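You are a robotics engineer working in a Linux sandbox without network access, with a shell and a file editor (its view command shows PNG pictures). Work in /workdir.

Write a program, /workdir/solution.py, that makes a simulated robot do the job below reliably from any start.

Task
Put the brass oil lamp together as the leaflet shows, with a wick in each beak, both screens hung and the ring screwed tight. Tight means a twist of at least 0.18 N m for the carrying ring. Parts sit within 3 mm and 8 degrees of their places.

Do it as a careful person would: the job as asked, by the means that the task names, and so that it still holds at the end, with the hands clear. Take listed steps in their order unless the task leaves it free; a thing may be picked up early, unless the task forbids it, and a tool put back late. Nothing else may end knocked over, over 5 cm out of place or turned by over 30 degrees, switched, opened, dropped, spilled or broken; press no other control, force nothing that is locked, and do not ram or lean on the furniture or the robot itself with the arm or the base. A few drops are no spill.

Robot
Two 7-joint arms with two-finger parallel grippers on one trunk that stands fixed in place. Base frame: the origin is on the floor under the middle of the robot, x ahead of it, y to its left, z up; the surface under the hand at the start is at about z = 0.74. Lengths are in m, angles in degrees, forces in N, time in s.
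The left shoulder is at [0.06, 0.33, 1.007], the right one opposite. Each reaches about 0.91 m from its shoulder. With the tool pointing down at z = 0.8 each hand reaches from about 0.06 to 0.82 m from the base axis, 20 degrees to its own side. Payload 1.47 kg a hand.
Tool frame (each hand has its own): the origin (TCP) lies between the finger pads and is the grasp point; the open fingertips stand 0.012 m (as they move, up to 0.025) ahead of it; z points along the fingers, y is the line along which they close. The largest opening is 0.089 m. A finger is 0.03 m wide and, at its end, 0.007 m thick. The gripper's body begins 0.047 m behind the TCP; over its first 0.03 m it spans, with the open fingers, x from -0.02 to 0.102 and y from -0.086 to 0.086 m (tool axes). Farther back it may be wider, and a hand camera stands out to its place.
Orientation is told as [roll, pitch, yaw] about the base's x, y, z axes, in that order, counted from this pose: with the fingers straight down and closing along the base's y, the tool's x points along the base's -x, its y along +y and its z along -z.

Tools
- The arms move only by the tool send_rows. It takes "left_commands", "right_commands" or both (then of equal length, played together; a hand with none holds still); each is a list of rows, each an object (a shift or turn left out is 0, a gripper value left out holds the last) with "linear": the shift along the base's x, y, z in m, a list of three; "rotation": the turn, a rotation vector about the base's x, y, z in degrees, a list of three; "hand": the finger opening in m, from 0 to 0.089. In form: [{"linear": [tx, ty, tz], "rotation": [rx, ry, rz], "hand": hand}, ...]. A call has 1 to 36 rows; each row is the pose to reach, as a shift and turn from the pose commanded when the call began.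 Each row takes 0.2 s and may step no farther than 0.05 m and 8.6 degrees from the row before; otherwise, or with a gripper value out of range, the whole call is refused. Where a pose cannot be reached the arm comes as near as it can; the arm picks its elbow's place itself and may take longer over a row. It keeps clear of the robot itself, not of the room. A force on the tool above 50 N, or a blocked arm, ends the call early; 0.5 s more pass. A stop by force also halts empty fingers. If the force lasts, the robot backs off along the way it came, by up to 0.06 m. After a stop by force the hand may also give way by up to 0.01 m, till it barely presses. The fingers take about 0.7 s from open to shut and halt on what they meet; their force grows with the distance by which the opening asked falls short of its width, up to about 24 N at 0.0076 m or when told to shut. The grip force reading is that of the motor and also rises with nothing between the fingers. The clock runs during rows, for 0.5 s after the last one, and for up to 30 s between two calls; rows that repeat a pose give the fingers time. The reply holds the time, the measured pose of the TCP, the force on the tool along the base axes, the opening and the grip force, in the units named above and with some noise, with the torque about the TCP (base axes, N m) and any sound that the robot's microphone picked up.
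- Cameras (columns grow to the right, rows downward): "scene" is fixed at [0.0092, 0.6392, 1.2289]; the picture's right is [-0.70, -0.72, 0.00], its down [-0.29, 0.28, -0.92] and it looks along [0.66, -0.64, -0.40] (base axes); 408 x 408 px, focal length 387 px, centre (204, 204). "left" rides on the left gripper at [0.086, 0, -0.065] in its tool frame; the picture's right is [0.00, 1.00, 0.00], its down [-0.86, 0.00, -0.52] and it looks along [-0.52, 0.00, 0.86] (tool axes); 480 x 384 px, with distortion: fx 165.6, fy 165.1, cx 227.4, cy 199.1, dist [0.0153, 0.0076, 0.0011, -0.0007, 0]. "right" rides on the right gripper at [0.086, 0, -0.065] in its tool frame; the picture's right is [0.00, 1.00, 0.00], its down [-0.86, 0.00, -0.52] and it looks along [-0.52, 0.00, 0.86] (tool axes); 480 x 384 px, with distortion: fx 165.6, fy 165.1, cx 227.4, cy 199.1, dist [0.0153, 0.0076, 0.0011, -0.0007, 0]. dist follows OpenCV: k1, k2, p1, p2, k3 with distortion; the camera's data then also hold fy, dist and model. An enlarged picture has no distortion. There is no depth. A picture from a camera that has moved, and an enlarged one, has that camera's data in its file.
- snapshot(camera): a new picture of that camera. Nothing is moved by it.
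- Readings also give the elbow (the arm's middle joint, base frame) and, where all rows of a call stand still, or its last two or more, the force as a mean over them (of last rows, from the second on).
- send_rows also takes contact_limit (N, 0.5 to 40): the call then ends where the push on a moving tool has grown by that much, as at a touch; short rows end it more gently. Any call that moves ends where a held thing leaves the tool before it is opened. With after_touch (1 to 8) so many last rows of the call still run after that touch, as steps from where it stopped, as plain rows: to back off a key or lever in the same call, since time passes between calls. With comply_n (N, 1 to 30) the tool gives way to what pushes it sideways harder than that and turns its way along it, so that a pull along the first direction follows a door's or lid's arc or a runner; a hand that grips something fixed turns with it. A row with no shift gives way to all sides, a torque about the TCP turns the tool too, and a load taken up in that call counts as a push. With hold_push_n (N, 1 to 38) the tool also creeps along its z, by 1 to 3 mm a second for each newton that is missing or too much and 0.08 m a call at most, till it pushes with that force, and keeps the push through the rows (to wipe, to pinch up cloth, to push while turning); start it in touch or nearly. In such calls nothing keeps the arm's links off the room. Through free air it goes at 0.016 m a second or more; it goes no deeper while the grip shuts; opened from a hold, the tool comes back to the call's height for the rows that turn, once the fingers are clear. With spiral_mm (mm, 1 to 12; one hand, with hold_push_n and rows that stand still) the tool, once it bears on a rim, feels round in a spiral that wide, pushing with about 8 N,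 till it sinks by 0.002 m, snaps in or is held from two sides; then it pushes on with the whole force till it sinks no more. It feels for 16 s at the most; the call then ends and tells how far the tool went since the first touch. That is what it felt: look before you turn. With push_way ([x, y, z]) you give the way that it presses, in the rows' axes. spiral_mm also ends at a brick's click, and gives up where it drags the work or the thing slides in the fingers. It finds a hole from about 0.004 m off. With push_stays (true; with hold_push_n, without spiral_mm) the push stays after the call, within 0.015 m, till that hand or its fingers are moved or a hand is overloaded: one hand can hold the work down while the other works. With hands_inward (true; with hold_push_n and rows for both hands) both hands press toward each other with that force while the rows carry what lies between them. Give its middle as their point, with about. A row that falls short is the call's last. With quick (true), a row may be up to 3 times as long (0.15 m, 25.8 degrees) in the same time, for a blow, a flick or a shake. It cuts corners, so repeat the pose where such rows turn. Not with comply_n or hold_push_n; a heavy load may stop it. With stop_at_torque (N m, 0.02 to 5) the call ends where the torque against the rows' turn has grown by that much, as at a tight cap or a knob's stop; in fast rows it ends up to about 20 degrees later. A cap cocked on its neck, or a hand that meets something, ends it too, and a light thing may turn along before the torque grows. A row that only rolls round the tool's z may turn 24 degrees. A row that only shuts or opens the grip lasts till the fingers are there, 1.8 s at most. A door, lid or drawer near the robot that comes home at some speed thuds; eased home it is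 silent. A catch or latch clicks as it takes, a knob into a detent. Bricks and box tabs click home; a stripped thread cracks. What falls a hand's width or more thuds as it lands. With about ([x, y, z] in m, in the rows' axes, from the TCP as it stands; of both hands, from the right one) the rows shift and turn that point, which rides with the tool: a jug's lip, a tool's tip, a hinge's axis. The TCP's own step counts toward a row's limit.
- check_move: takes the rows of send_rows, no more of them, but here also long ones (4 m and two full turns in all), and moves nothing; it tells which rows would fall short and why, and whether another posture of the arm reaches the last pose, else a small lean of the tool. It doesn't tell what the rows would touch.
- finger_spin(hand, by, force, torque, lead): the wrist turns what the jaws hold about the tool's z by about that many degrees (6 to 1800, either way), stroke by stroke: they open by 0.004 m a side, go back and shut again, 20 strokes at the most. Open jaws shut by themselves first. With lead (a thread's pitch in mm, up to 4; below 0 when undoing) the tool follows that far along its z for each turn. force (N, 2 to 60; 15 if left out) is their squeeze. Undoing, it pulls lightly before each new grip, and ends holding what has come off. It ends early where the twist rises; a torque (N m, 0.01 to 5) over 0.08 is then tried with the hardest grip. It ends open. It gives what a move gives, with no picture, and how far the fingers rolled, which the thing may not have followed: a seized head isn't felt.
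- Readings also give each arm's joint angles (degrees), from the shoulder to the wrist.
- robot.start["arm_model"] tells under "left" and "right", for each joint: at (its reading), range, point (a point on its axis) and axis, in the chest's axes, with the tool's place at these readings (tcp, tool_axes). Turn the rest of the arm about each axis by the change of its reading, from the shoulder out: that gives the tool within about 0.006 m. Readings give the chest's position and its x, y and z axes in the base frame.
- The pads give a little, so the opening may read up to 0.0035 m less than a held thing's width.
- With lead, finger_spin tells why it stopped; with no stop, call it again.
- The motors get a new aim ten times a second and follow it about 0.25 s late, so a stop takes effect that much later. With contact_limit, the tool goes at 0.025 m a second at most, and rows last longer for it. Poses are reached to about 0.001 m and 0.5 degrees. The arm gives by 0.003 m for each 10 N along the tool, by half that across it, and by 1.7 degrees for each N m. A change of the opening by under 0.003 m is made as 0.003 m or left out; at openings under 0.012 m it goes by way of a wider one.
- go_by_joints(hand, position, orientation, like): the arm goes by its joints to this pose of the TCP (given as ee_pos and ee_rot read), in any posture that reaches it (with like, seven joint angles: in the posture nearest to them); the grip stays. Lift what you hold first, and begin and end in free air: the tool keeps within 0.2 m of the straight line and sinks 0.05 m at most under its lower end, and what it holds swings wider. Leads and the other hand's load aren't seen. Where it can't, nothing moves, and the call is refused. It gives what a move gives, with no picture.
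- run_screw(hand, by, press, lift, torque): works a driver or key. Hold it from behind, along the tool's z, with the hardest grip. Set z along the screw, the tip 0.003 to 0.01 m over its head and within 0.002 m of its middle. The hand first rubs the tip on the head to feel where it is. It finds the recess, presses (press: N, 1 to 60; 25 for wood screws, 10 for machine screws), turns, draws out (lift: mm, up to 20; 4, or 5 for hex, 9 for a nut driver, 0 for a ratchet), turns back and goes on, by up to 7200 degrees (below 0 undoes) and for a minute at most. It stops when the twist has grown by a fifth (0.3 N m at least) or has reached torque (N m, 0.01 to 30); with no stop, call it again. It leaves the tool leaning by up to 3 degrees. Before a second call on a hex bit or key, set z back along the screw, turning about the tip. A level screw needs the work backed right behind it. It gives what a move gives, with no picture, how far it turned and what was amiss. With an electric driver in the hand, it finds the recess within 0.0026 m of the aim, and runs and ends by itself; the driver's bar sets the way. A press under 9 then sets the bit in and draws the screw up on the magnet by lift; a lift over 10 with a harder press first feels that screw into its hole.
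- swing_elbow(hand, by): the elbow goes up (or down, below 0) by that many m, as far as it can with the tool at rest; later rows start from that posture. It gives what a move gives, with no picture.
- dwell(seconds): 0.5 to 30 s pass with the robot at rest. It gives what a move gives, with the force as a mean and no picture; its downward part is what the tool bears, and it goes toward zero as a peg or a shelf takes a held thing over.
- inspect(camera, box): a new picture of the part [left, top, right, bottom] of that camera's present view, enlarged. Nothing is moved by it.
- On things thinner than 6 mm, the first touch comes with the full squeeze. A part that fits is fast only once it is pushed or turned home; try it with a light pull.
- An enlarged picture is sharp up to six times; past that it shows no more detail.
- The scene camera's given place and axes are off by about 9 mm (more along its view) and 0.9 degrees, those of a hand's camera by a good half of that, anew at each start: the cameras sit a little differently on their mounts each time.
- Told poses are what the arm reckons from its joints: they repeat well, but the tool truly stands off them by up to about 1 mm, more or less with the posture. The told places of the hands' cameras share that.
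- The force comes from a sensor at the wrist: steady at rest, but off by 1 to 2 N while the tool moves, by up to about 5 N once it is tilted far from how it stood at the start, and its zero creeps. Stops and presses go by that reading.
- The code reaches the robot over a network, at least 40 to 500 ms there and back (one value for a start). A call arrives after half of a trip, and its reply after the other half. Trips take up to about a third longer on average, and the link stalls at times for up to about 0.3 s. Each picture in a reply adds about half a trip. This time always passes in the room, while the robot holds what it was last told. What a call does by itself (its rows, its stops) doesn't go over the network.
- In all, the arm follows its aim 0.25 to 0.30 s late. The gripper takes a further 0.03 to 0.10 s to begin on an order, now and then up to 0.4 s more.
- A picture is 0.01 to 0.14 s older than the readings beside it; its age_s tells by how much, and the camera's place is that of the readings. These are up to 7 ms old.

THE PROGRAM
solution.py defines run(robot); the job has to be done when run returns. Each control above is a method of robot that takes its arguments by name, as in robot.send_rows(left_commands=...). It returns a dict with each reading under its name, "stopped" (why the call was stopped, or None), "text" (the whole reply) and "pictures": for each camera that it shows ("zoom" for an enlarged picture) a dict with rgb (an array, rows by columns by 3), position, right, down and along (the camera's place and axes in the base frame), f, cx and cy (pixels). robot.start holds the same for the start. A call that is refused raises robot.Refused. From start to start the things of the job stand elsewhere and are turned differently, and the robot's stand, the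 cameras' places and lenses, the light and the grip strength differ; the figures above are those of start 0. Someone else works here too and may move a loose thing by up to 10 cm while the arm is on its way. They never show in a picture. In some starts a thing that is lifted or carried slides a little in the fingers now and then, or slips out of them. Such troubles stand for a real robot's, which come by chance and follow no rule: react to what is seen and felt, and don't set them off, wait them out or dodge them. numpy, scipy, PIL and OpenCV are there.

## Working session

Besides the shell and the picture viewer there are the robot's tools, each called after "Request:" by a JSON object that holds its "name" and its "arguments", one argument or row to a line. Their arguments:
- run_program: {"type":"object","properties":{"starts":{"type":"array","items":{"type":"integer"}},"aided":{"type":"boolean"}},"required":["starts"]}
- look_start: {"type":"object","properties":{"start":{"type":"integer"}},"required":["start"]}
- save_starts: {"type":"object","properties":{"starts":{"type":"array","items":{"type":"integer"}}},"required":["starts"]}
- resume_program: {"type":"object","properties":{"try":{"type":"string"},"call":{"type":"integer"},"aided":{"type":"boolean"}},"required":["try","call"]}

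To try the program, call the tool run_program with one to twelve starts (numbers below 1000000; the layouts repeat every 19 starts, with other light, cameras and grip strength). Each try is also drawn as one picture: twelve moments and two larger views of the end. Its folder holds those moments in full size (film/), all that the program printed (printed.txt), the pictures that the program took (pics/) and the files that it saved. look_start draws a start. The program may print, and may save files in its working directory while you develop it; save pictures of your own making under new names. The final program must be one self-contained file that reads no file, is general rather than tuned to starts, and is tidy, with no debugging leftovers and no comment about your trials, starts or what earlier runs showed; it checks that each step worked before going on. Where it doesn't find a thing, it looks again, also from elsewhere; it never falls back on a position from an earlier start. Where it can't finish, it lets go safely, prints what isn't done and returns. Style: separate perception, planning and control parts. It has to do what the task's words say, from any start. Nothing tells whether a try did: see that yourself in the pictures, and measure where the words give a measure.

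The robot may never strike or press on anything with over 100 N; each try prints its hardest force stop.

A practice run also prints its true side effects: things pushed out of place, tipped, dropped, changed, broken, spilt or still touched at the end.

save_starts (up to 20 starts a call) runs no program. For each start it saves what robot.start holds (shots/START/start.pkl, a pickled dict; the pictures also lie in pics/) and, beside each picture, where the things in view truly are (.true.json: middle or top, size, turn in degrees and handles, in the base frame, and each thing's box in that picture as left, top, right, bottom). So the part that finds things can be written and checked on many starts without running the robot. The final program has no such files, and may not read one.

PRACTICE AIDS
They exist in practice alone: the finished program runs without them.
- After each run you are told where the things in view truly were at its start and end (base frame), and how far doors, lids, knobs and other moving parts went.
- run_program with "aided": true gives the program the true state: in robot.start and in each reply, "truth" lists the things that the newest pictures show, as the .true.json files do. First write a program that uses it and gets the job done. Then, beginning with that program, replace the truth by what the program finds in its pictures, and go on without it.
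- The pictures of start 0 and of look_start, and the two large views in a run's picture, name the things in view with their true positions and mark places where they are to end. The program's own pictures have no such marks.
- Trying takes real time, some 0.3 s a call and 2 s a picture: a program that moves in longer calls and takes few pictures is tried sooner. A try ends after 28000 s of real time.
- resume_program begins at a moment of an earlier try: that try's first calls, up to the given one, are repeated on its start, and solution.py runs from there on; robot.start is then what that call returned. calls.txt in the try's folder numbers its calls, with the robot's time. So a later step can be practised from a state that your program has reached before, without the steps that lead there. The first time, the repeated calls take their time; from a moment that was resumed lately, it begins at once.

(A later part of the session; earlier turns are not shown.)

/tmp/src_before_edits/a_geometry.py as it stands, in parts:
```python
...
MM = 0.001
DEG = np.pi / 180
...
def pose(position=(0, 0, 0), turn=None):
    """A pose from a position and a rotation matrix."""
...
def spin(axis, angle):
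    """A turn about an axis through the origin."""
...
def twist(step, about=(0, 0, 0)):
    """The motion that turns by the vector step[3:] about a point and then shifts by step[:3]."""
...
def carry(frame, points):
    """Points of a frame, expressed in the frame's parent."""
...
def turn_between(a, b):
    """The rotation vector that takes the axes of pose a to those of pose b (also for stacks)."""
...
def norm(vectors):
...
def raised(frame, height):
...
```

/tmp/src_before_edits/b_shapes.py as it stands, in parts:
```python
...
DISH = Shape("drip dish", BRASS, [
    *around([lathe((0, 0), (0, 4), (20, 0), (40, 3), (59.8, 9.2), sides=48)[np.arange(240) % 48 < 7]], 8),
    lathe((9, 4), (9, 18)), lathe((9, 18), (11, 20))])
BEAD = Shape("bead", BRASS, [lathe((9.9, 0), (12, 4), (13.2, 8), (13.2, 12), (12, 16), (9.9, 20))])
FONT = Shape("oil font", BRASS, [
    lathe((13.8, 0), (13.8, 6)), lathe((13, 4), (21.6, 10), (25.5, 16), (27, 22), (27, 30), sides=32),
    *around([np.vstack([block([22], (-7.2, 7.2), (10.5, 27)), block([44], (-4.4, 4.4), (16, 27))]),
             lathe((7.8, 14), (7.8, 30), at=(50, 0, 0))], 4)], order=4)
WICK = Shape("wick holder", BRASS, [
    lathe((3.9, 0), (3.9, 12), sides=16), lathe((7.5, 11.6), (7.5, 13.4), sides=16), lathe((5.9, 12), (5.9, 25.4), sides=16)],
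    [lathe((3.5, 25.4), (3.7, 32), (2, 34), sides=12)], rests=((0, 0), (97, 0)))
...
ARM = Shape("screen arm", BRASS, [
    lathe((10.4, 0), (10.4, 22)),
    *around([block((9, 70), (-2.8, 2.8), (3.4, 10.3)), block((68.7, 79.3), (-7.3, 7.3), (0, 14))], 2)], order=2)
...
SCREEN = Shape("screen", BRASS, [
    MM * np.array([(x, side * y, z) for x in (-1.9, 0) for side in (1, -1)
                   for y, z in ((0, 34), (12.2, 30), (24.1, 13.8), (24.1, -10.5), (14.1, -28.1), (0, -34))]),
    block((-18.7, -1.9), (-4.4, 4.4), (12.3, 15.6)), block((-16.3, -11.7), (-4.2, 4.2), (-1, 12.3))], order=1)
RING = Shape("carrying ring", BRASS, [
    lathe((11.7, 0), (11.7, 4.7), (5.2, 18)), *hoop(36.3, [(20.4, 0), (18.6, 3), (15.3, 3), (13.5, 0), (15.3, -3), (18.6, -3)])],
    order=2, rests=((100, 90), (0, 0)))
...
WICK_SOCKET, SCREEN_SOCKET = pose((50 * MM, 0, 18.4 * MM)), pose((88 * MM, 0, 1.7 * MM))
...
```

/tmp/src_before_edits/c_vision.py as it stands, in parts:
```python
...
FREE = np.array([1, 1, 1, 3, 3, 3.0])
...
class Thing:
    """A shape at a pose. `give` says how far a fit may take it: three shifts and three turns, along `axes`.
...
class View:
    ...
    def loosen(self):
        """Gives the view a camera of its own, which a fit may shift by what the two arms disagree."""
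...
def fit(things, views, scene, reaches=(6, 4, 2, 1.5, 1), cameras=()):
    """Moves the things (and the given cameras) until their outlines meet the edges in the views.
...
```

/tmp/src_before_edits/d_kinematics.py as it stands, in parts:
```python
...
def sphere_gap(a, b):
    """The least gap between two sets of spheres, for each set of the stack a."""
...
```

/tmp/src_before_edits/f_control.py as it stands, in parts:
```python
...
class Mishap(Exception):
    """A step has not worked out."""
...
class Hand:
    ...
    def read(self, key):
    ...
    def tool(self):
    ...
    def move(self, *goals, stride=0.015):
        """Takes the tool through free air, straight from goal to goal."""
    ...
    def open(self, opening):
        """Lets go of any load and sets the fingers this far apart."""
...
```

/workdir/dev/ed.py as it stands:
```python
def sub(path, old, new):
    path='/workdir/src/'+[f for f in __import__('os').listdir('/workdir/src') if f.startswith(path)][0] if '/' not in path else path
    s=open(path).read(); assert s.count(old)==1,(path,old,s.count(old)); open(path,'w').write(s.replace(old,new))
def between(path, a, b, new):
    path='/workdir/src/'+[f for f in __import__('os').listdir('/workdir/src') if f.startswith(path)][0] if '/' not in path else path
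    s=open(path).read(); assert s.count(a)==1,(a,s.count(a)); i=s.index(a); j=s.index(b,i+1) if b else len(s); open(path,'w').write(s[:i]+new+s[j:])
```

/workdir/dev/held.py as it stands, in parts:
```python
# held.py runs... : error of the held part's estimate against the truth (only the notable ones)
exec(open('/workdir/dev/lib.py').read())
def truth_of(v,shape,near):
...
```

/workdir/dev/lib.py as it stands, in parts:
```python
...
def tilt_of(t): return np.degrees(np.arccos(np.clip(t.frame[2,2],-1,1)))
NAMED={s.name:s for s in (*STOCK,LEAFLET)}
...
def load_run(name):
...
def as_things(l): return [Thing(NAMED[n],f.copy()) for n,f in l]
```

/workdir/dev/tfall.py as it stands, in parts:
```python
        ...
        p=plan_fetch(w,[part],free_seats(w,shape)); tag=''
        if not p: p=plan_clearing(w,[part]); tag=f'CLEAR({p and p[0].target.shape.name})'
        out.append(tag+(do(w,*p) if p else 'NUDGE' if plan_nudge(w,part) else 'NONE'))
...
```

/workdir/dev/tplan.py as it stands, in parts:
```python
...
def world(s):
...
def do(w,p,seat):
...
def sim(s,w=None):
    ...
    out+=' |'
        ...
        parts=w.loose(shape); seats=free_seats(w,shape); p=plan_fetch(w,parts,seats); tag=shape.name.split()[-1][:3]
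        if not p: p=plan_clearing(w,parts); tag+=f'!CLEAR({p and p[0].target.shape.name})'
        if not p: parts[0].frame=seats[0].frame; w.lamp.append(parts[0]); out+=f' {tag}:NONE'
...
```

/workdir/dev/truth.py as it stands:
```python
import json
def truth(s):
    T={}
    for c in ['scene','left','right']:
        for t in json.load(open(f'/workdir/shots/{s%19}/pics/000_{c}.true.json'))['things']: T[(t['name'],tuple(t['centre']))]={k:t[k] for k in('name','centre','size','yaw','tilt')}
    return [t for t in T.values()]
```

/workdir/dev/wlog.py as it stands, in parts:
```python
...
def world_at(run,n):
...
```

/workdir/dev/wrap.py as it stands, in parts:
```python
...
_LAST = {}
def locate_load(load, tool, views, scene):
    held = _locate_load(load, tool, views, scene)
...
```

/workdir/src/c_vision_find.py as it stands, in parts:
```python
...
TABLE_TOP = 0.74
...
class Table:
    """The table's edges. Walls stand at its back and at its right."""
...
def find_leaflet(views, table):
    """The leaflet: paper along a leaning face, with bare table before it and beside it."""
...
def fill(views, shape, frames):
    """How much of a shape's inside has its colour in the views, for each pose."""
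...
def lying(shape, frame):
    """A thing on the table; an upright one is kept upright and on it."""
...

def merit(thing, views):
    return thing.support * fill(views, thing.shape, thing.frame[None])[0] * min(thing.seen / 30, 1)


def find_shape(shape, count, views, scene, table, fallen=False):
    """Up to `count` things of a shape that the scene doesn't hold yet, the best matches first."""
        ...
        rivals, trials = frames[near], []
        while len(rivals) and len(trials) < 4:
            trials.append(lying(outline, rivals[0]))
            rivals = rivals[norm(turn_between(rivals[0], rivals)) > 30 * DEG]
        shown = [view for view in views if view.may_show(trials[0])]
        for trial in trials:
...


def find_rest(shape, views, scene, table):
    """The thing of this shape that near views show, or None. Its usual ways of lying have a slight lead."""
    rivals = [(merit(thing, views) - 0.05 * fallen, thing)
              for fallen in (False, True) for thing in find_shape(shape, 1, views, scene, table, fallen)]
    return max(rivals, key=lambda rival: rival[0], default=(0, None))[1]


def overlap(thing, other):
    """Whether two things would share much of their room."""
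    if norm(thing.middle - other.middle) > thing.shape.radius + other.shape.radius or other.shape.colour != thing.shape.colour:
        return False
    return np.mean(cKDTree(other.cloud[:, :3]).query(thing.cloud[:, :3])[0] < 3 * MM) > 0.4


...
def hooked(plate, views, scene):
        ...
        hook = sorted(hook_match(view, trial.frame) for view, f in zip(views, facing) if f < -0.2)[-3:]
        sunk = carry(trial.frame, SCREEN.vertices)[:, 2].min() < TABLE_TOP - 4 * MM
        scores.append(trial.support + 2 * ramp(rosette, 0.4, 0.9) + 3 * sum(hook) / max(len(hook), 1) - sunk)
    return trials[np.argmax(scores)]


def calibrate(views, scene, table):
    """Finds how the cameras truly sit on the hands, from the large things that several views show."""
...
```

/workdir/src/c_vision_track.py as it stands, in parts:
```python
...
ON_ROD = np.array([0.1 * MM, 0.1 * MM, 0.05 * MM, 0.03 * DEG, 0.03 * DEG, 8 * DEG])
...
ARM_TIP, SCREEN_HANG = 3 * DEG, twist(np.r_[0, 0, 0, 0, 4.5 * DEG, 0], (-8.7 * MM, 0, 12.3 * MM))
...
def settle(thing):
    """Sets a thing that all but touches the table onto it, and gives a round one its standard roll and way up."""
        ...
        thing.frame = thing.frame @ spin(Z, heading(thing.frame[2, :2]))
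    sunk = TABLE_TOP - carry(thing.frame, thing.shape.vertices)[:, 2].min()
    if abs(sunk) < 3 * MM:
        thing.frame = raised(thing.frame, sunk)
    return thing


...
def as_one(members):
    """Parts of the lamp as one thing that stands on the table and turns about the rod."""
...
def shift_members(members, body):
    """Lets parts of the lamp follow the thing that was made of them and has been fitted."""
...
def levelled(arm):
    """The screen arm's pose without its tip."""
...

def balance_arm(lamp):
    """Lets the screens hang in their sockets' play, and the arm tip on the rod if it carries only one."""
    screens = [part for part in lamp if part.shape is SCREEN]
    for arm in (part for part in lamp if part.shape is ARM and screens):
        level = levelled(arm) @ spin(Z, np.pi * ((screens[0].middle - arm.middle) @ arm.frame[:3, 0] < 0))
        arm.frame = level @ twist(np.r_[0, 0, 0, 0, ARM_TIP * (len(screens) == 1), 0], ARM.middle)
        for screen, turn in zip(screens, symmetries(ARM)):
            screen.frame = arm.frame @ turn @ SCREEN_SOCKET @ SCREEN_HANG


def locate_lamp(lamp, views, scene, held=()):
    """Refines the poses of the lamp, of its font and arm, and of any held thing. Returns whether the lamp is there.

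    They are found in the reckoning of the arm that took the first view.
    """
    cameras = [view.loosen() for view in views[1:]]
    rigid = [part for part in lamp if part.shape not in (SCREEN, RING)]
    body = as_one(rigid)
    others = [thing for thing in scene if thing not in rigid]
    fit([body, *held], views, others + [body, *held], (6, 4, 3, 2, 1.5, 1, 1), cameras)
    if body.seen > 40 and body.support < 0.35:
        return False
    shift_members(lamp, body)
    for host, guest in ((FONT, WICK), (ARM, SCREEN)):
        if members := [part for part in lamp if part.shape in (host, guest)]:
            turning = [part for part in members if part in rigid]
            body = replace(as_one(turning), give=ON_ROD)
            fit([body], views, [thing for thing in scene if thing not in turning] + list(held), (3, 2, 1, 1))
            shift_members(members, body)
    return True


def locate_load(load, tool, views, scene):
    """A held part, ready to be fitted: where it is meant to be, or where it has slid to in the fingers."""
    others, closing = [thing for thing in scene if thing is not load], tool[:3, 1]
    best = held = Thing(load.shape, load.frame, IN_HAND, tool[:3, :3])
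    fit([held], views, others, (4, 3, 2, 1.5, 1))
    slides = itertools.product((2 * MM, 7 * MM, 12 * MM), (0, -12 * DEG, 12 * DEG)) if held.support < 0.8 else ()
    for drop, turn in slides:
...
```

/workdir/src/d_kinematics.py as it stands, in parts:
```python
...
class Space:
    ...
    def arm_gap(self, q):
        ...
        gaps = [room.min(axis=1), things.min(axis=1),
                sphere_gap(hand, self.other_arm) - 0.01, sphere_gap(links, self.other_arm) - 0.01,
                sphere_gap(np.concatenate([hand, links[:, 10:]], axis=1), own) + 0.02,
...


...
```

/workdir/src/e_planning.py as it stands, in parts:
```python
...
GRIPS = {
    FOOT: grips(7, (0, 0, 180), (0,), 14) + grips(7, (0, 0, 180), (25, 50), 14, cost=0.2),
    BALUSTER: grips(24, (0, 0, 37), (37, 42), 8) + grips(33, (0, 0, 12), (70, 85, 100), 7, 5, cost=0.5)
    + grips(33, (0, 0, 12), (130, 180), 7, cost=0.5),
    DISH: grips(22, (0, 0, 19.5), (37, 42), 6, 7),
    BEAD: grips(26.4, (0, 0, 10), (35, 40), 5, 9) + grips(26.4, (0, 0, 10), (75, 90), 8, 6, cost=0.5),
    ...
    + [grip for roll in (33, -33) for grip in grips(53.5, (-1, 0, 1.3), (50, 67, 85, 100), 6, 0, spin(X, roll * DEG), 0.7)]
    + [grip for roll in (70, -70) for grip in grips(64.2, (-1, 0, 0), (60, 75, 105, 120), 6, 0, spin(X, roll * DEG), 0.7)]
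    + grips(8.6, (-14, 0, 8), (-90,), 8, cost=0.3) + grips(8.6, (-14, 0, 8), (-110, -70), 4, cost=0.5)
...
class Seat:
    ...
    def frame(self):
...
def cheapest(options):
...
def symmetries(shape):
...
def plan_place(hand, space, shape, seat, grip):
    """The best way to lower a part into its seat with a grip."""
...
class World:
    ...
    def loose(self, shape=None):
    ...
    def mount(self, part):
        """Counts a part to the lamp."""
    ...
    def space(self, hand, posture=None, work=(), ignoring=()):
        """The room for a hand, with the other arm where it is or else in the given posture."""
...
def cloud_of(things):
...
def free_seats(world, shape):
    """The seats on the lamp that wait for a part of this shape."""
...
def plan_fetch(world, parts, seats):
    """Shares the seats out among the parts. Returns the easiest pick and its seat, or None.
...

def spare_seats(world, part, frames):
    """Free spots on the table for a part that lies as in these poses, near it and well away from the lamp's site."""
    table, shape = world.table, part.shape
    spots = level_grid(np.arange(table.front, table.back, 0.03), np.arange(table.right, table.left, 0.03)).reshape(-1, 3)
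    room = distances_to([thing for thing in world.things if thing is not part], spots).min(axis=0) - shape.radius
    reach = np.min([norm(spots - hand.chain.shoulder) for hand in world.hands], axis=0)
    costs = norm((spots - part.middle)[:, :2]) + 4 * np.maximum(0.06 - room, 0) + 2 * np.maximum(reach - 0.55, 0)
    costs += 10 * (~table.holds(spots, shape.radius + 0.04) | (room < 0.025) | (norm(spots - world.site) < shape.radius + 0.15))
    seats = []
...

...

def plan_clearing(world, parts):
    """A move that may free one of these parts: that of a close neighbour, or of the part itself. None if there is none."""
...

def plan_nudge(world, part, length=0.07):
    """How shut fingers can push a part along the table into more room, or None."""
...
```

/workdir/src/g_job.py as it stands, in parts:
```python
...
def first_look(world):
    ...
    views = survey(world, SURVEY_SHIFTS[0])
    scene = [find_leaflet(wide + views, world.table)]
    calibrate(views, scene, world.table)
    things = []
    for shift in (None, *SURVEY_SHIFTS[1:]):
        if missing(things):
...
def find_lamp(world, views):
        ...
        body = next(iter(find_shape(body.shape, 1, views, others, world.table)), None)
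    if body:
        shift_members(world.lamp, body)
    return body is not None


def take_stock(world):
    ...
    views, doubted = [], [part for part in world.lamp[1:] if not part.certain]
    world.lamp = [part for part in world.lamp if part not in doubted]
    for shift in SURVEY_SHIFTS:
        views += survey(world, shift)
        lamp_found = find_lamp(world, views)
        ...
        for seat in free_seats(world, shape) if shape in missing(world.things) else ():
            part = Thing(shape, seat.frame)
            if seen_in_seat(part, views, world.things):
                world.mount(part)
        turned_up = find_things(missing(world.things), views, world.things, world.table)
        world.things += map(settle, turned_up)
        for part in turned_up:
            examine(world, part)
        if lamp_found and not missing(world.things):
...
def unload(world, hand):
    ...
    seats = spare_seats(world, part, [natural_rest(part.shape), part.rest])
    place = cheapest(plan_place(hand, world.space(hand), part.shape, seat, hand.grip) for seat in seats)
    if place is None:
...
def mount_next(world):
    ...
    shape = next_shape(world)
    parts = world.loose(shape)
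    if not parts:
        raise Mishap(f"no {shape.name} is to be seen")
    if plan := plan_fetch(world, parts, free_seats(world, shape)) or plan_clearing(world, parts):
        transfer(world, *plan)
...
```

```bash
cd /workdir && export OMP_NUM_THREADS=1 OPENBLAS_NUM_THREADS=1 && python3 - <<'EOF'
exec(open('/workdir/dev/ed.py').read())
sub('g_', '''    scene = [find_leaflet(wide + views, world.table)]
    calibrate(views, scene, world.table)
    things = []
''', '''    calibrate(views, [find_leaflet(wide + views, world.table)], world.table)
    things, scene = [], [find_leaflet(wide + views, world.table)]
''')
sub('c_vision_f', '''        while len(rivals) and len(trials) < 4:
            trials.append(lying(outline, rivals[0]))
            rivals = rivals[norm(turn_between(rivals[0], rivals)) > 30 * DEG]
''', '''        while len(rivals) and len(trials) < (12 if fallen else 4):
            trials.append(lying(outline, rivals[0]))
            apart = turn_between(rivals[0], rivals) if outline.order else rivals[:, :3, 2] - rivals[0, :3, 2]
            rivals = rivals[norm(apart) > 30 * DEG]
''')
sub('c_vision_f', '''def merit(thing, views):
    return thing.support * fill(views, thing.shape, thing.frame[None])[0] * min(thing.seen / 30, 1)
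''', '''def over_table(thing):
    """How high a thing's lowest point is over the table."""
    return carry(thing.frame, thing.shape.vertices)[:, 2].min() - TABLE_TOP


def merit(thing, views):
    """How well a fitted thing agrees with the views, up to 1. One that would be sunk in the table or afloat has none."""
    resting = -6 * MM < over_table(thing) < 35 * MM
    return resting * thing.support * fill(views, thing.shape, thing.frame[None])[0] * min(thing.seen / 30, 1)
''')
sub('c_vision_f', '''        sunk = carry(trial.frame, SCREEN.vertices)[:, 2].min() < TABLE_TOP - 4 * MM
''', '''        sunk = over_table(trial) < -4 * MM
''')
sub('c_vision_t', '''    sunk = TABLE_TOP - carry(thing.frame, thing.shape.vertices)[:, 2].min()
    if abs(sunk) < 3 * MM:
        thing.frame = raised(thing.frame, sunk)
''', '''    if abs(over_table(thing)) < 3 * MM:
        thing.frame = raised(thing.frame, -over_table(thing))
''')
between('c_vision_f', 'def find_rest(', 'def overlap', '''def find_rest(shape, views, scene, table):
    """The thing of this shape that near views show, or None. It counts as fallen only if that fits clearly better."""
    usual, fallen = (next(iter(find_shape(shape, 1, views, scene, table, fallen)), None) for fallen in (False, True))
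    if not (usual and fallen):
        return usual or fallen
    eased = replace(usual, give=np.r_[FREE[:3], usual.give[3:]])
    fit([eased], views, scene, (2, 1.5, 1, 1))
    alike = eased.frame[:3, 2] @ fallen.frame[:3, 2]
    alike = abs(alike) if shape in (BEAD, DISH) else alike
    return fallen if merit(fallen, views) > merit(eased, views) + (0.15 if alike > 0.93 else 0.05) else usual


''')
EOF
cat > dev/trest.py <<'EOF'
exec(open('/workdir/dev/lib.py').read())
for run in sys.argv[1:]:
    d,view,_=load_run(run); table=Table(**d['table'])
    for k,r in enumerate(d['log']):
        if r['kind']!='rest' or r['after'] is None or not r['views']: continue
        V=[view(n) for n in r['views']]; shape=NAMED[r['shape']]; sc=as_things(r['scene']); mid=Thing(shape,r['after']).middle
        tr=[t for t in V[-1].truth if t['name'][-4:]==shape.name[-4:] and norm((np.array(t['centre'])-mid)[:2])<.03]
        if not tr or shape is SCREEN: continue
        t0=time.time(); f=find_rest(shape,V,sc,table); dt=time.time()-t0; T=tr[0]['tilt']
        riv=[]
        for fa in (False,True):
            for t in find_shape(shape,1,V,sc,table,fa):
                if not fa: t=replace(t,give=np.r_[FREE[:3],t.give[3:]]); fit([t],V,sc,(2,1.5,1,1))
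                riv.append(f"{'UF'[fa]}{merit(t,V):.2f}t{tilt_of(t):.0f}")
        e=f and tilt_of(settle(f)); T=min(T,180-T) if shape is BEAD else T
        print(run[4:],k,shape.name.split()[-1],f'T{T} e{e and round(e)}',*riv,f'{dt:.0f}s','' if f and abs(e-T)<4 else 'BAD',flush=True)
EOF
python3 dev/trest.py 026_start4 026_start6 024_start15 025_start17 > /tmp/f0.txt 2>&1 & python3 dev/trest.py 026_start1 026_start9 024_start16 025_start0 > /tmp/f1.txt 2>&1; wait; cat /tmp/f0.txt /tmp/f1.txt | sort -k3,3 -s
```

```text
start4 11 arm T0 e0 U0.92t0 F0.94t1 3s 
start6 8 arm T0 e0 U0.92t0 F0.93t0 4s 
start15 20 arm T90 e88 F0.93t88 4s 
start1 8 arm T0 e0 U0.94t0 F0.95t2 5s 
start9 5 arm T0 e0 U0.94t0 F0.96t2 4s 
start16 38 arm T90 e95 F0.79t95 4s BAD
start0 28 arm T180 e179 F0.88t179 4s 
start4 12 baluster T0 e0 U0.96t0 F0.92t1 1s 
start6 9 baluster T0 e0 U0.95t0 F0.93t0 1s 
start15 22 baluster T100 e100 F0.79t100 2s 
start17 22 baluster T100 e100 F0.75t100 2s 
start1 9 baluster T0 e0 U0.97t0 F0.96t0 2s 
start9 6 baluster T0 e0 U0.96t0 F0.95t0 1s 
start16 39 baluster T100 e101 F0.74t101 1s 
start0 31 baluster T74 e72 F0.73t72 2s 
start4 7 bead T0 e0 U0.94t0 F0.94t8 1s 
start4 32 bead T83 e82 F0.95t82 1s 
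start4 114 bead T83 e83 U0.74t0 F0.96t83 1s 
start6 4 bead T0 e0 U0.97t0 F0.97t4 1s 
start6 28 bead T0 e0 U0.98t0 F0.97t179 1s 
start1 4 bead T0 e0 U0.97t0 F0.98t167 1s 
start1 28 bead T0 e0 U1.00t0 F0.95t15 1s 
start9 1 bead T0 e0 U0.90t0 F0.89t4 2s 
start9 24 bead T0 e0 U0.87t0 F0.88t7 1s 
start4 9 cover T0 e0 U0.88t0 F0.87t0 2s 
start6 6 cover T0 e0 U0.97t0 F0.97t1 2s 
start15 21 cover T125 e125 F0.95t125 2s 
start1 6 cover T0 e0 U0.96t0 F0.95t1 2s 
start9 3 cover T0 e0 U0.98t0 F0.99t0 2s 
start16 22 cover T126 e125 F0.93t125 2s 
start4 6 dish T0 e0 U0.99t0 F0.98t0 2s 
start4 86 dish T0 e0 U0.98t0 F0.98t0 2s 
start6 3 dish T0 e0 U0.99t0 F0.97t0 1s 
start1 3 dish T0 e0 U0.87t0 F0.89t0 3s 
start9 0 dish T0 e0 U0.99t0 F0.98t0 2s 
start4 8 font T0 e0 U0.80t0 F0.80t0 3s 
start6 5 font T0 e0 U0.89t0 F0.90t0 4s 
start1 5 font T0 e0 U0.88t0 F0.89t0 4s 
start1 87 font T0 e0 U0.89t0 F0.90t0 4s 
start9 2 font T0 e0 U0.93t0 F0.93t0 4s 
start0 30 font T180 e180 F0.90t180 4s 
start4 10 holder T0 e0 U0.82t0 F0.87t0 2s 
start6 7 holder T0 e0 U0.83t0 F0.89t0 1s 
start17 64 holder T97 e97 U0.90t97 F0.92t97 2s 
start1 7 holder T0 e0 U0.83t0 F0.86t0 1s 
start9 4 holder T0 e0 U0.87t0 F0.87t0 1s 
start4 13 ring T100 e100 U0.97t100 F0.97t100 6s 
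start6 10 ring T100 e100 U0.93t100 F0.93t100 5s 
start1 10 ring T100 e99 U0.92t100 F0.93t100 6s 
start1 136 ring T100 e100 U0.96t100 F0.96t100 6s 
start9 7 ring T100 e100 U0.93t100 F0.93t100 8s 
```

```bash
cd /workdir && export OMP_NUM_THREADS=1 OPENBLAS_NUM_THREADS=1 && python3 - <<'EOF'
exec(open('/workdir/dev/ed.py').read())
# retreat
sub('g_', '''        world.mount(part)
        hand.move(raised(hand.tool, seat.entry))
''', '''        world.mount(part)
        beneath = abs(hand.tool[2, 1]) > 0.15  # a finger that lies under the part has to come out before it goes up
        clear = hand.tool @ pose(-0.03 * beneath * Z)
        hand.move(clear, raised(clear, seat.entry))
''')
sub('e_', '(60, 75, 105, 120), 6, 0, spin(X, roll * DEG), 0.7)]', '(60, 75, 105, 120), 6, 0, spin(X, roll * DEG), 1.1)]')
sub('d_', 'sphere_gap(hand, self.other_arm) - 0.01, sphere_gap(links, self.other_arm) - 0.01', 'sphere_gap(hand, self.other_arm) - 0.02, sphere_gap(links, self.other_arm) - 0.02')
# arm and font refit
between('c_vision_t', 'def balance_arm(lamp):', 'def locate_load', '''def balance_arm(lamp):
    """Lets the screens hang in their sockets' play, and the arm tip on the rod if it carries only one."""
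    screens = [part for part in lamp if part.shape is SCREEN]
    for arm in (part for part in lamp if part.shape is ARM):
        behind = any((screen.middle - arm.middle) @ arm.frame[:3, 0] < 0 for screen in screens[:1])
        arm.frame = levelled(arm) @ spin(Z, np.pi * behind) @ twist(np.r_[0, 0, 0, 0, ARM_TIP * (len(screens) == 1), 0], ARM.middle)
        for screen, turn in zip(screens, symmetries(ARM)):
            screen.frame = arm.frame @ turn @ SCREEN_SOCKET @ SCREEN_HANG


def locate_turning(lamp, views, scene):
    """Refines how the font and the screen arm, with what they carry, are turned on the rod."""
    for host, guest in ((FONT, WICK), (ARM, SCREEN)):
        if members := [part for part in lamp if part.shape in (host, guest)]:
            rigid = [part for part in members if part.shape is not SCREEN]
            body = replace(as_one(rigid), give=ON_ROD)
            fit([body], views, [thing for thing in scene if thing not in rigid], (3, 3, 3, 3, 2, 1, 1))
            shift_members(members, body)


def locate_lamp(lamp, views, scene, held=()):
    """Refines the poses of the lamp, of its font and arm, and of any held thing. Returns whether the lamp is there.

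    They are found in the reckoning of the arm that took the first view.
    """
    cameras = [view.loosen() for view in views[1:]]
    rigid = [part for part in lamp if part.shape not in (SCREEN, RING)]
    body = as_one(rigid)
    others = [thing for thing in scene if thing not in rigid]
    fit([body, *held], views, others + [body, *held], (6, 4, 3, 2, 1.5, 1, 1), cameras)
    if body.seen > 40 and body.support < 0.35:
        return False
    shift_members(lamp, body)
    locate_turning(lamp, views, scene + list(held))
    return True


''')
sub('g_', '''    if body:
        shift_members(world.lamp, body)
    return body is not None''', '''    if body:
        shift_members(world.lamp, body)
        locate_turning(world.lamp, views, others + world.lamp)
    return body is not None''')
sub('g_', '''    world.lamp = [part for part in world.lamp if part not in doubted]
''', '''    world.lamp = [part for part in world.lamp if part not in doubted]
    balance_arm(world.lamp)
''')
sub('g_', '''            part = Thing(shape, seat.frame)
''', '''            part = Thing(shape, seat.frame)
            balance_arm([*map(replace, world.lamp), part])
''')
# clearing
sub('e_', '''def spare_seats(world, part, frames):
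    """Free spots on the table for a part that lies as in these poses, near it and well away from the lamp's site."""
''', '''def spare_seats(world, part, frames, shared=False):
    """Free spots on the table for a part that lies as in these poses, near it and well away from the lamp's site.

    They are in good reach of one hand, or of both if `shared`.
    """
''')
sub('e_', '''    reach = np.min([norm(spots - hand.chain.shoulder) for hand in world.hands], axis=0)
    costs = norm((spots - part.middle)[:, :2]) + 4 * np.maximum(0.06 - room, 0) + 2 * np.maximum(reach - 0.55, 0)
''', '''    reach = (np.max if shared else np.min)([norm(spots - hand.chain.shoulder) for hand in world.hands], axis=0)
    away = norm((spots - part.middle)[:, :2])
    costs = away + (away < 0.04) + 4 * np.maximum(0.06 - room, 0) + (4 if shared else 2) * np.maximum(reach - 0.55, 0)
''')
between('e_', 'def plan_clearing(world, parts):', 'def plan_nudge', '''def plan_clearing(world, parts, seats):
    """A move that frees one of the parts for the seats: that of a close neighbour, or of the part itself. Else None."""

    def fetchable(candidates, gone):
        return plan_fetch(replace(world, things=[thing for thing in world.things if thing not in gone]), candidates, seats)

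    points = cloud_of(parts)
    gaps = {thing: distances_to([thing], points).min() for thing in world.loose() if thing.shape in GRIPS and thing not in parts}
    crowding = sorted((thing for thing in gaps if gaps[thing] < 0.05), key=gaps.get)
    for count, thing in enumerate(crowding, 1):
        if fetchable(parts, crowding[:count]) and (plan := plan_aside(world, thing)):
            return plan
    for part in parts:
        for seat in spare_seats(world, part, [natural_rest(part.shape), part.frame], shared=True):
            if fetchable([Thing(part.shape, seat.frame)], [part]) and (plan := plan_fetch(world, [part], [seat])):
                return plan
    return None


''')
sub('g_', '''    parts = world.loose(shape)
    if not parts:''', '''    parts, seats = world.loose(shape), free_seats(world, shape)
    if not parts:''')
sub('g_', 'plan_fetch(world, parts, free_seats(world, shape)) or plan_clearing(world, parts):', 'plan_fetch(world, parts, seats) or plan_clearing(world, parts, seats):')
between('g_', '''    place = cheapest(plan_place(hand, world.space(hand), part.shape, seat, hand.grip) for seat in seats)''', '\n\n# ====', '''    for gap in (0, 6 * MM, 15 * MM):
        spots = [replace(seat, local=raised(seat.local, gap)) for seat in seats]
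        if place := cheapest(plan_place(hand, world.space(hand), part.shape, spot, hand.grip) for spot in spots):
            return put_down(world, place)
    raise Mishap(f"there is no room for the {part.shape.name}")
''')
EOF
sed -i 's/plan_clearing(w,parts)/plan_clearing(w,parts,seats)/' dev/tplan.py; sed -i 's/plan_clearing(w,\[part\])/plan_clearing(w,[part],free_seats(w,shape))/' dev/tfall.py
cat > /tmp/e.py <<'EOF'
exec(open('/workdir/dev/wlog.py').read())
w=world_at('026_start9',660)
for i in range(3):
    t0=time.time(); parts=w.loose(SCREEN); seats=free_seats(w,SCREEN); p=plan_fetch(w,parts,seats); tag='fetch'
    if not p: p=plan_clearing(w,parts,seats); tag='clear'
    print(tag,p and do(w,*p),parts[0].middle,tilt_of(parts[0]),time.time()-t0)
    if tag=='fetch': break
EOF
python3 /tmp/e.py
python3 dev/tplan.py 0 2 4 6 8 10 12 14 16 18 > /tmp/f0.txt 2>&1 & python3 dev/tplan.py 1 3 5 7 9 11 13 15 17 > /tmp/f1.txt 2>&1; wait; cat /tmp/f0.txt /tmp/f1.txt | sed -E 's/site.*\| //' | cut -c1-330
```

```text
clear r64/0.3>25/1.3/0.4 [0.38 0.12 0.75] 67.0 4.817622184753418
fetch r4/0.2/0.2 [ 0.5  -0.14  0.91] 8.537736462515939e-07 0.10544824600219727
0 bal:l1/0.7/0.1 dis:r0/0.2/0.1 bea:l0/0.1/0.1 fon:l0/0.0/0.7 hol:r0/0.0/0.0 hol:r0/0.2/0.0 hol:r0/0.5/0.0 hol:r6/0.4/0.6 cov:l0/0.0/0.0 arm:r0/0.0/0.0 scr:r4/0.0/0.2 scr:r4/0.0/0.2 rin:r2/0.1>0/0.7/0.0 t=8
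2 bal:l1/0.0/0.1 dis:r0/0.2/0.1 bea:r0/0.1/0.1 fon:l0/0.0/0.7 hol:r0/0.0/0.0 hol:l0/0.0/0.0 hol:r0/0.0/0.0 hol:l0/0.0/0.0 cov:l2/0.4/0.4 arm:r0/0.0/0.0 scr:r6/0.1/0.2 scr:r6/0.7/0.2 rin:r3/0.6>0/0.8/0.0 t=11
4 bal:l1/0.1/0.1 dis:l0/0.2/0.1 bea:l0/0.1/0.1 fon:l0/0.0/0.7 hol:r0/0.0/0.0 hol:r0/0.0/0.0 hol:r0/0.0/0.0 hol!CLEAR(screen):r4/0.2/0.0 hol:r6/0.5/0.5 cov:l2/0.4/0.4 arm:r0/0.0/0.0 scr:r4/0.0/0.2 scr:r70/1.1>12/0.8/0.3 rin:r3/0.0>0/0.7/0.0 t=17
6 bal:l1/0.1/0.0 dis:r0/0.2/0.1 bea:r0/0.2/0.1 fon:r0/0.0/0.7 hol:r0/0.0/0.0 hol:r0/0.0/0.0 hol:r0/0.0/0.0 hol:r0/0.0/0.0 cov:l0/0.0/0.0 arm:l0/0.0/0.0 scr:r5/0.4/0.1 scr:r57/1.6/2.1 rin:l3/0.6>1/0.8/0.0 t=14
8 bal:r1/0.1/0.1 dis:l0/0.2/0.1 bea:l0/0.1/0.1 fon:l0/0.0/0.7 hol:r0/0.0/0.0 hol:r0/0.0/0.0 hol:r0/0.0/0.0 hol:r0/0.3/0.0 cov:l0/0.0/0.0 arm:l0/0.0/0.0 scr:l12/0.5/0.4 scr:r4/0.8/0.2 rin:r2/0.0>0/0.7/0.0 t=10
10 bal:l1/0.0/0.1 dis:r0/0.2/0.1 bea:r0/0.1/0.1 fon:l0/0.3/0.7 hol:l0/0.0/0.0 hol:l0/0.0/0.0 hol:r0/0.0/0.0 hol:r0/0.0/0.0 cov:l0/0.0/0.0 arm:r0/0.0/0.0 scr:r7/0.3/0.2 scr:r20/1.3/0.6 rin:r2/0.0>0/0.9/0.0 t=12
12 bal:l1/0.0/0.1 dis:l0/0.2/0.1 bea:r0/0.1/0.1 fon:l0/0.4/0.7 hol:r0/0.0/0.0 hol:l0/0.0/0.0 hol:l0/0.0/0.0 hol:r2/0.9/0.4 cov:l0/0.0/0.0 arm:r0/0.0/0.0 scr:r4/0.1/0.2 scr:r65/0.5>48/0.9/1.4 rin:r2/0.0>0/0.9/0.0 t=19
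14 bal:l1/0.0/0.1 dis:r0/0.2/0.1 bea:r0/0.1/0.1 fon:l0/0.0/0.7 hol:r0/0.0/0.0 hol:r0/0.1/0.0 hol:r0/0.4/0.0 hol:l0/1.5/0.0 cov:l4/0.6/0.5 arm:r0/0.0/0.0 scr:r21/1.4/0.6 scr:r64/0.4>48/1.1/1.4 rin:r2/0.0>1/0.7/0.0 t=17
16 bal:l1/0.1/0.0 dis:r0/0.2/0.1 bea:l0/0.1/0.1 fon:l0/0.0/0.7 hol:r0/0.0/0.0 hol:r0/0.5/0.0 hol:r0/0.6/0.0 hol:r0/0.6/0.0 cov:l2/0.4/0.4 arm:r0/0.7/0.0 scr:r7/0.7/0.2 scr:r68/0.9>26/0.6/0.9 rin:r3/0.0>0/0.6/0.0 t=18
18 bal:r1/0.0/0.0 dis:l0/0.2/0.1 bea:r0/0.2/0.1 fon:l0/0.0/0.7 hol:r0/0.0/0.0 hol:r0/0.0/0.0 hol:l0/0.0/0.0 hol:l0/0.0/0.0 cov:l2/0.3/0.4 arm:r0/0.1/0.0 scr:r4/0.2/0.2 scr!CLEAR(None):NONE rin:r2/0.0>0/0.6/0.0 t=12
1 bal:l1/0.0/0.0 dis:l0/0.2/0.1 bea:l0/0.1/0.1 fon:r0/0.0/0.7 hol:r0/0.0/0.0 hol:l0/0.0/0.0 hol:l0/0.0/0.0 hol:l7/1.5/0.5 cov:l0/0.0/0.0 arm:l0/0.0/0.0 scr:r4/0.1/0.2 scr:r4/0.4/0.2 rin:r3/0.0>0/0.6/0.0 t=12
3 bal:l1/0.0/0.1 dis:r0/0.2/0.1 bea:r0/0.1/0.1 fon:l0/0.0/0.7 hol:r0/0.0/0.0 hol:r0/0.0/0.0 hol:r0/0.0/0.0 hol:r0/0.0/0.0 cov:l2/0.3/0.4 arm:l0/0.0/0.0 scr:r4/0.2/0.2 scr:r10/0.9/0.2 rin:r3/0.0>0/0.6/0.0 t=12
5 bal:r1/0.0/0.1 dis:r0/0.2/0.1 bea:r0/0.1/0.1 fon:l0/0.9/0.7 hol:r0/0.0/0.0 hol:l0/0.0/0.0 hol:r0/0.0/0.0 hol:l3/0.4/0.4 cov:l0/0.0/0.0 arm:l0/0.0/0.0 scr:r4/0.1/0.2 scr:r4/0.4/0.2 rin:l5/0.4>0/0.6/0.0 t=14
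7 bal:l1/0.0/0.1 dis:l0/0.2/0.1 bea:r0/0.1/0.1 fon:l0/0.0/0.7 hol:r0/0.0/0.0 hol:l0/0.0/0.0 hol:r0/0.0/0.0 hol:r0/1.0/0.0 cov:l0/0.9/0.0 arm:r0/0.0/0.0 scr:r4/0.5/0.2 scr:l4/0.2/0.5 rin:r3/0.0>1/0.8/0.0 t=10
9 bal:r1/0.1/0.0 dis:r0/0.2/0.1 bea:r0/0.1/0.1 fon:l0/0.0/0.7 hol:r0/0.0/0.0 hol:l0/0.0/0.0 hol:l0/0.0/0.0 hol:r0/0.0/0.0 cov:r0/0.0/0.0 arm:r0/0.2/0.0 scr:r4/0.1/0.2 scr:r64/1.1>48/0.9/1.4 rin:r2/0.0>0/0.7/0.0 t=14
11 bal:r1/0.0/0.1 dis:l0/0.2/0.1 bea:r0/0.1/0.1 fon:l0/0.0/0.7 hol:l0/0.0/0.0 hol:r0/0.2/0.0 hol:r0/0.4/0.0 hol:r0/0.5/0.0 cov:r2/0.3/0.4 arm:r0/0.0/0.0 scr:l64/0.6>25/1.0/0.6 scr!CLEAR(screen):r20/1.4/0.4 scr:r4/0.0/0.2 rin:r3/0.0>0/0.6/0.0 t=20
13 bal:l1/0.0/0.0 dis:r0/0.2/0.1 bea:l0/0.2/0.1 fon:l0/0.0/0.7 hol:r0/0.0/0.0 hol:r0/0.0/0.0 hol:l0/0.0/0.0 hol:l0/0.0/0.0 cov:r0/0.0/0.0 arm:r0/0.0/0.0 scr:r5/0.4/0.1 scr:r77/1.2>0/1.0/1.0 rin:r2/0.0>1/0.7/0.0 t=18
15 bal:r1/0.0/0.0 dis:l0/0.2/0.1 bea:l0/0.1/0.1 fon:l0/0.0/0.7 hol:l0/0.0/0.0 hol:l0/0.0/0.0 hol:r0/0.0/0.0 hol:l0/0.0/0.0 cov:l0/0.0/0.0 arm:r0/0.7/0.0 scr:r4/0.0/0.2 scr:r75/1.5>12/0.8/0.3 rin:r3/0.0>0/0.7/0.0 t=15
17 bal:l1/0.0/0.1 dis:r0/0.2/0.1 bea:r0/0.1/0.1 fon:l0/0.0/0.7 hol:r0/0.0/0.0 hol:r0/0.0/0.0 hol:l0/0.0/0.0 hol:r5/1.7/0.6 cov:l0/0.0/0.0 arm:r0/0.0/0.0 scr:r4/0.2/0.2 scr:r76/1.1>0/1.3/0.0 rin:r2/0.0>0/0.7/0.0 t=15
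```

```bash
cd /workdir && ./build.sh dev && wc -l solution.py && ls && cat build.sh
```

```text
2502 solution.py
2502 solution.py
build.sh
dev
mont.py
pics
runs
shots
show.py
solution.py
src
start0
v
#!/bin/bash
# build.sh [dev [extra.py]]
cd /workdir
if [ "$1" = dev ]; then cat $(ls src/*.py | LC_ALL=C sort) $2 dev/wrap.py > solution.py; else cat $(ls src/*.py | LC_ALL=C sort) > solution.py; fi
python3 -m py_compile solution.py && wc -l solution.py; rm -rf __pycache__
```

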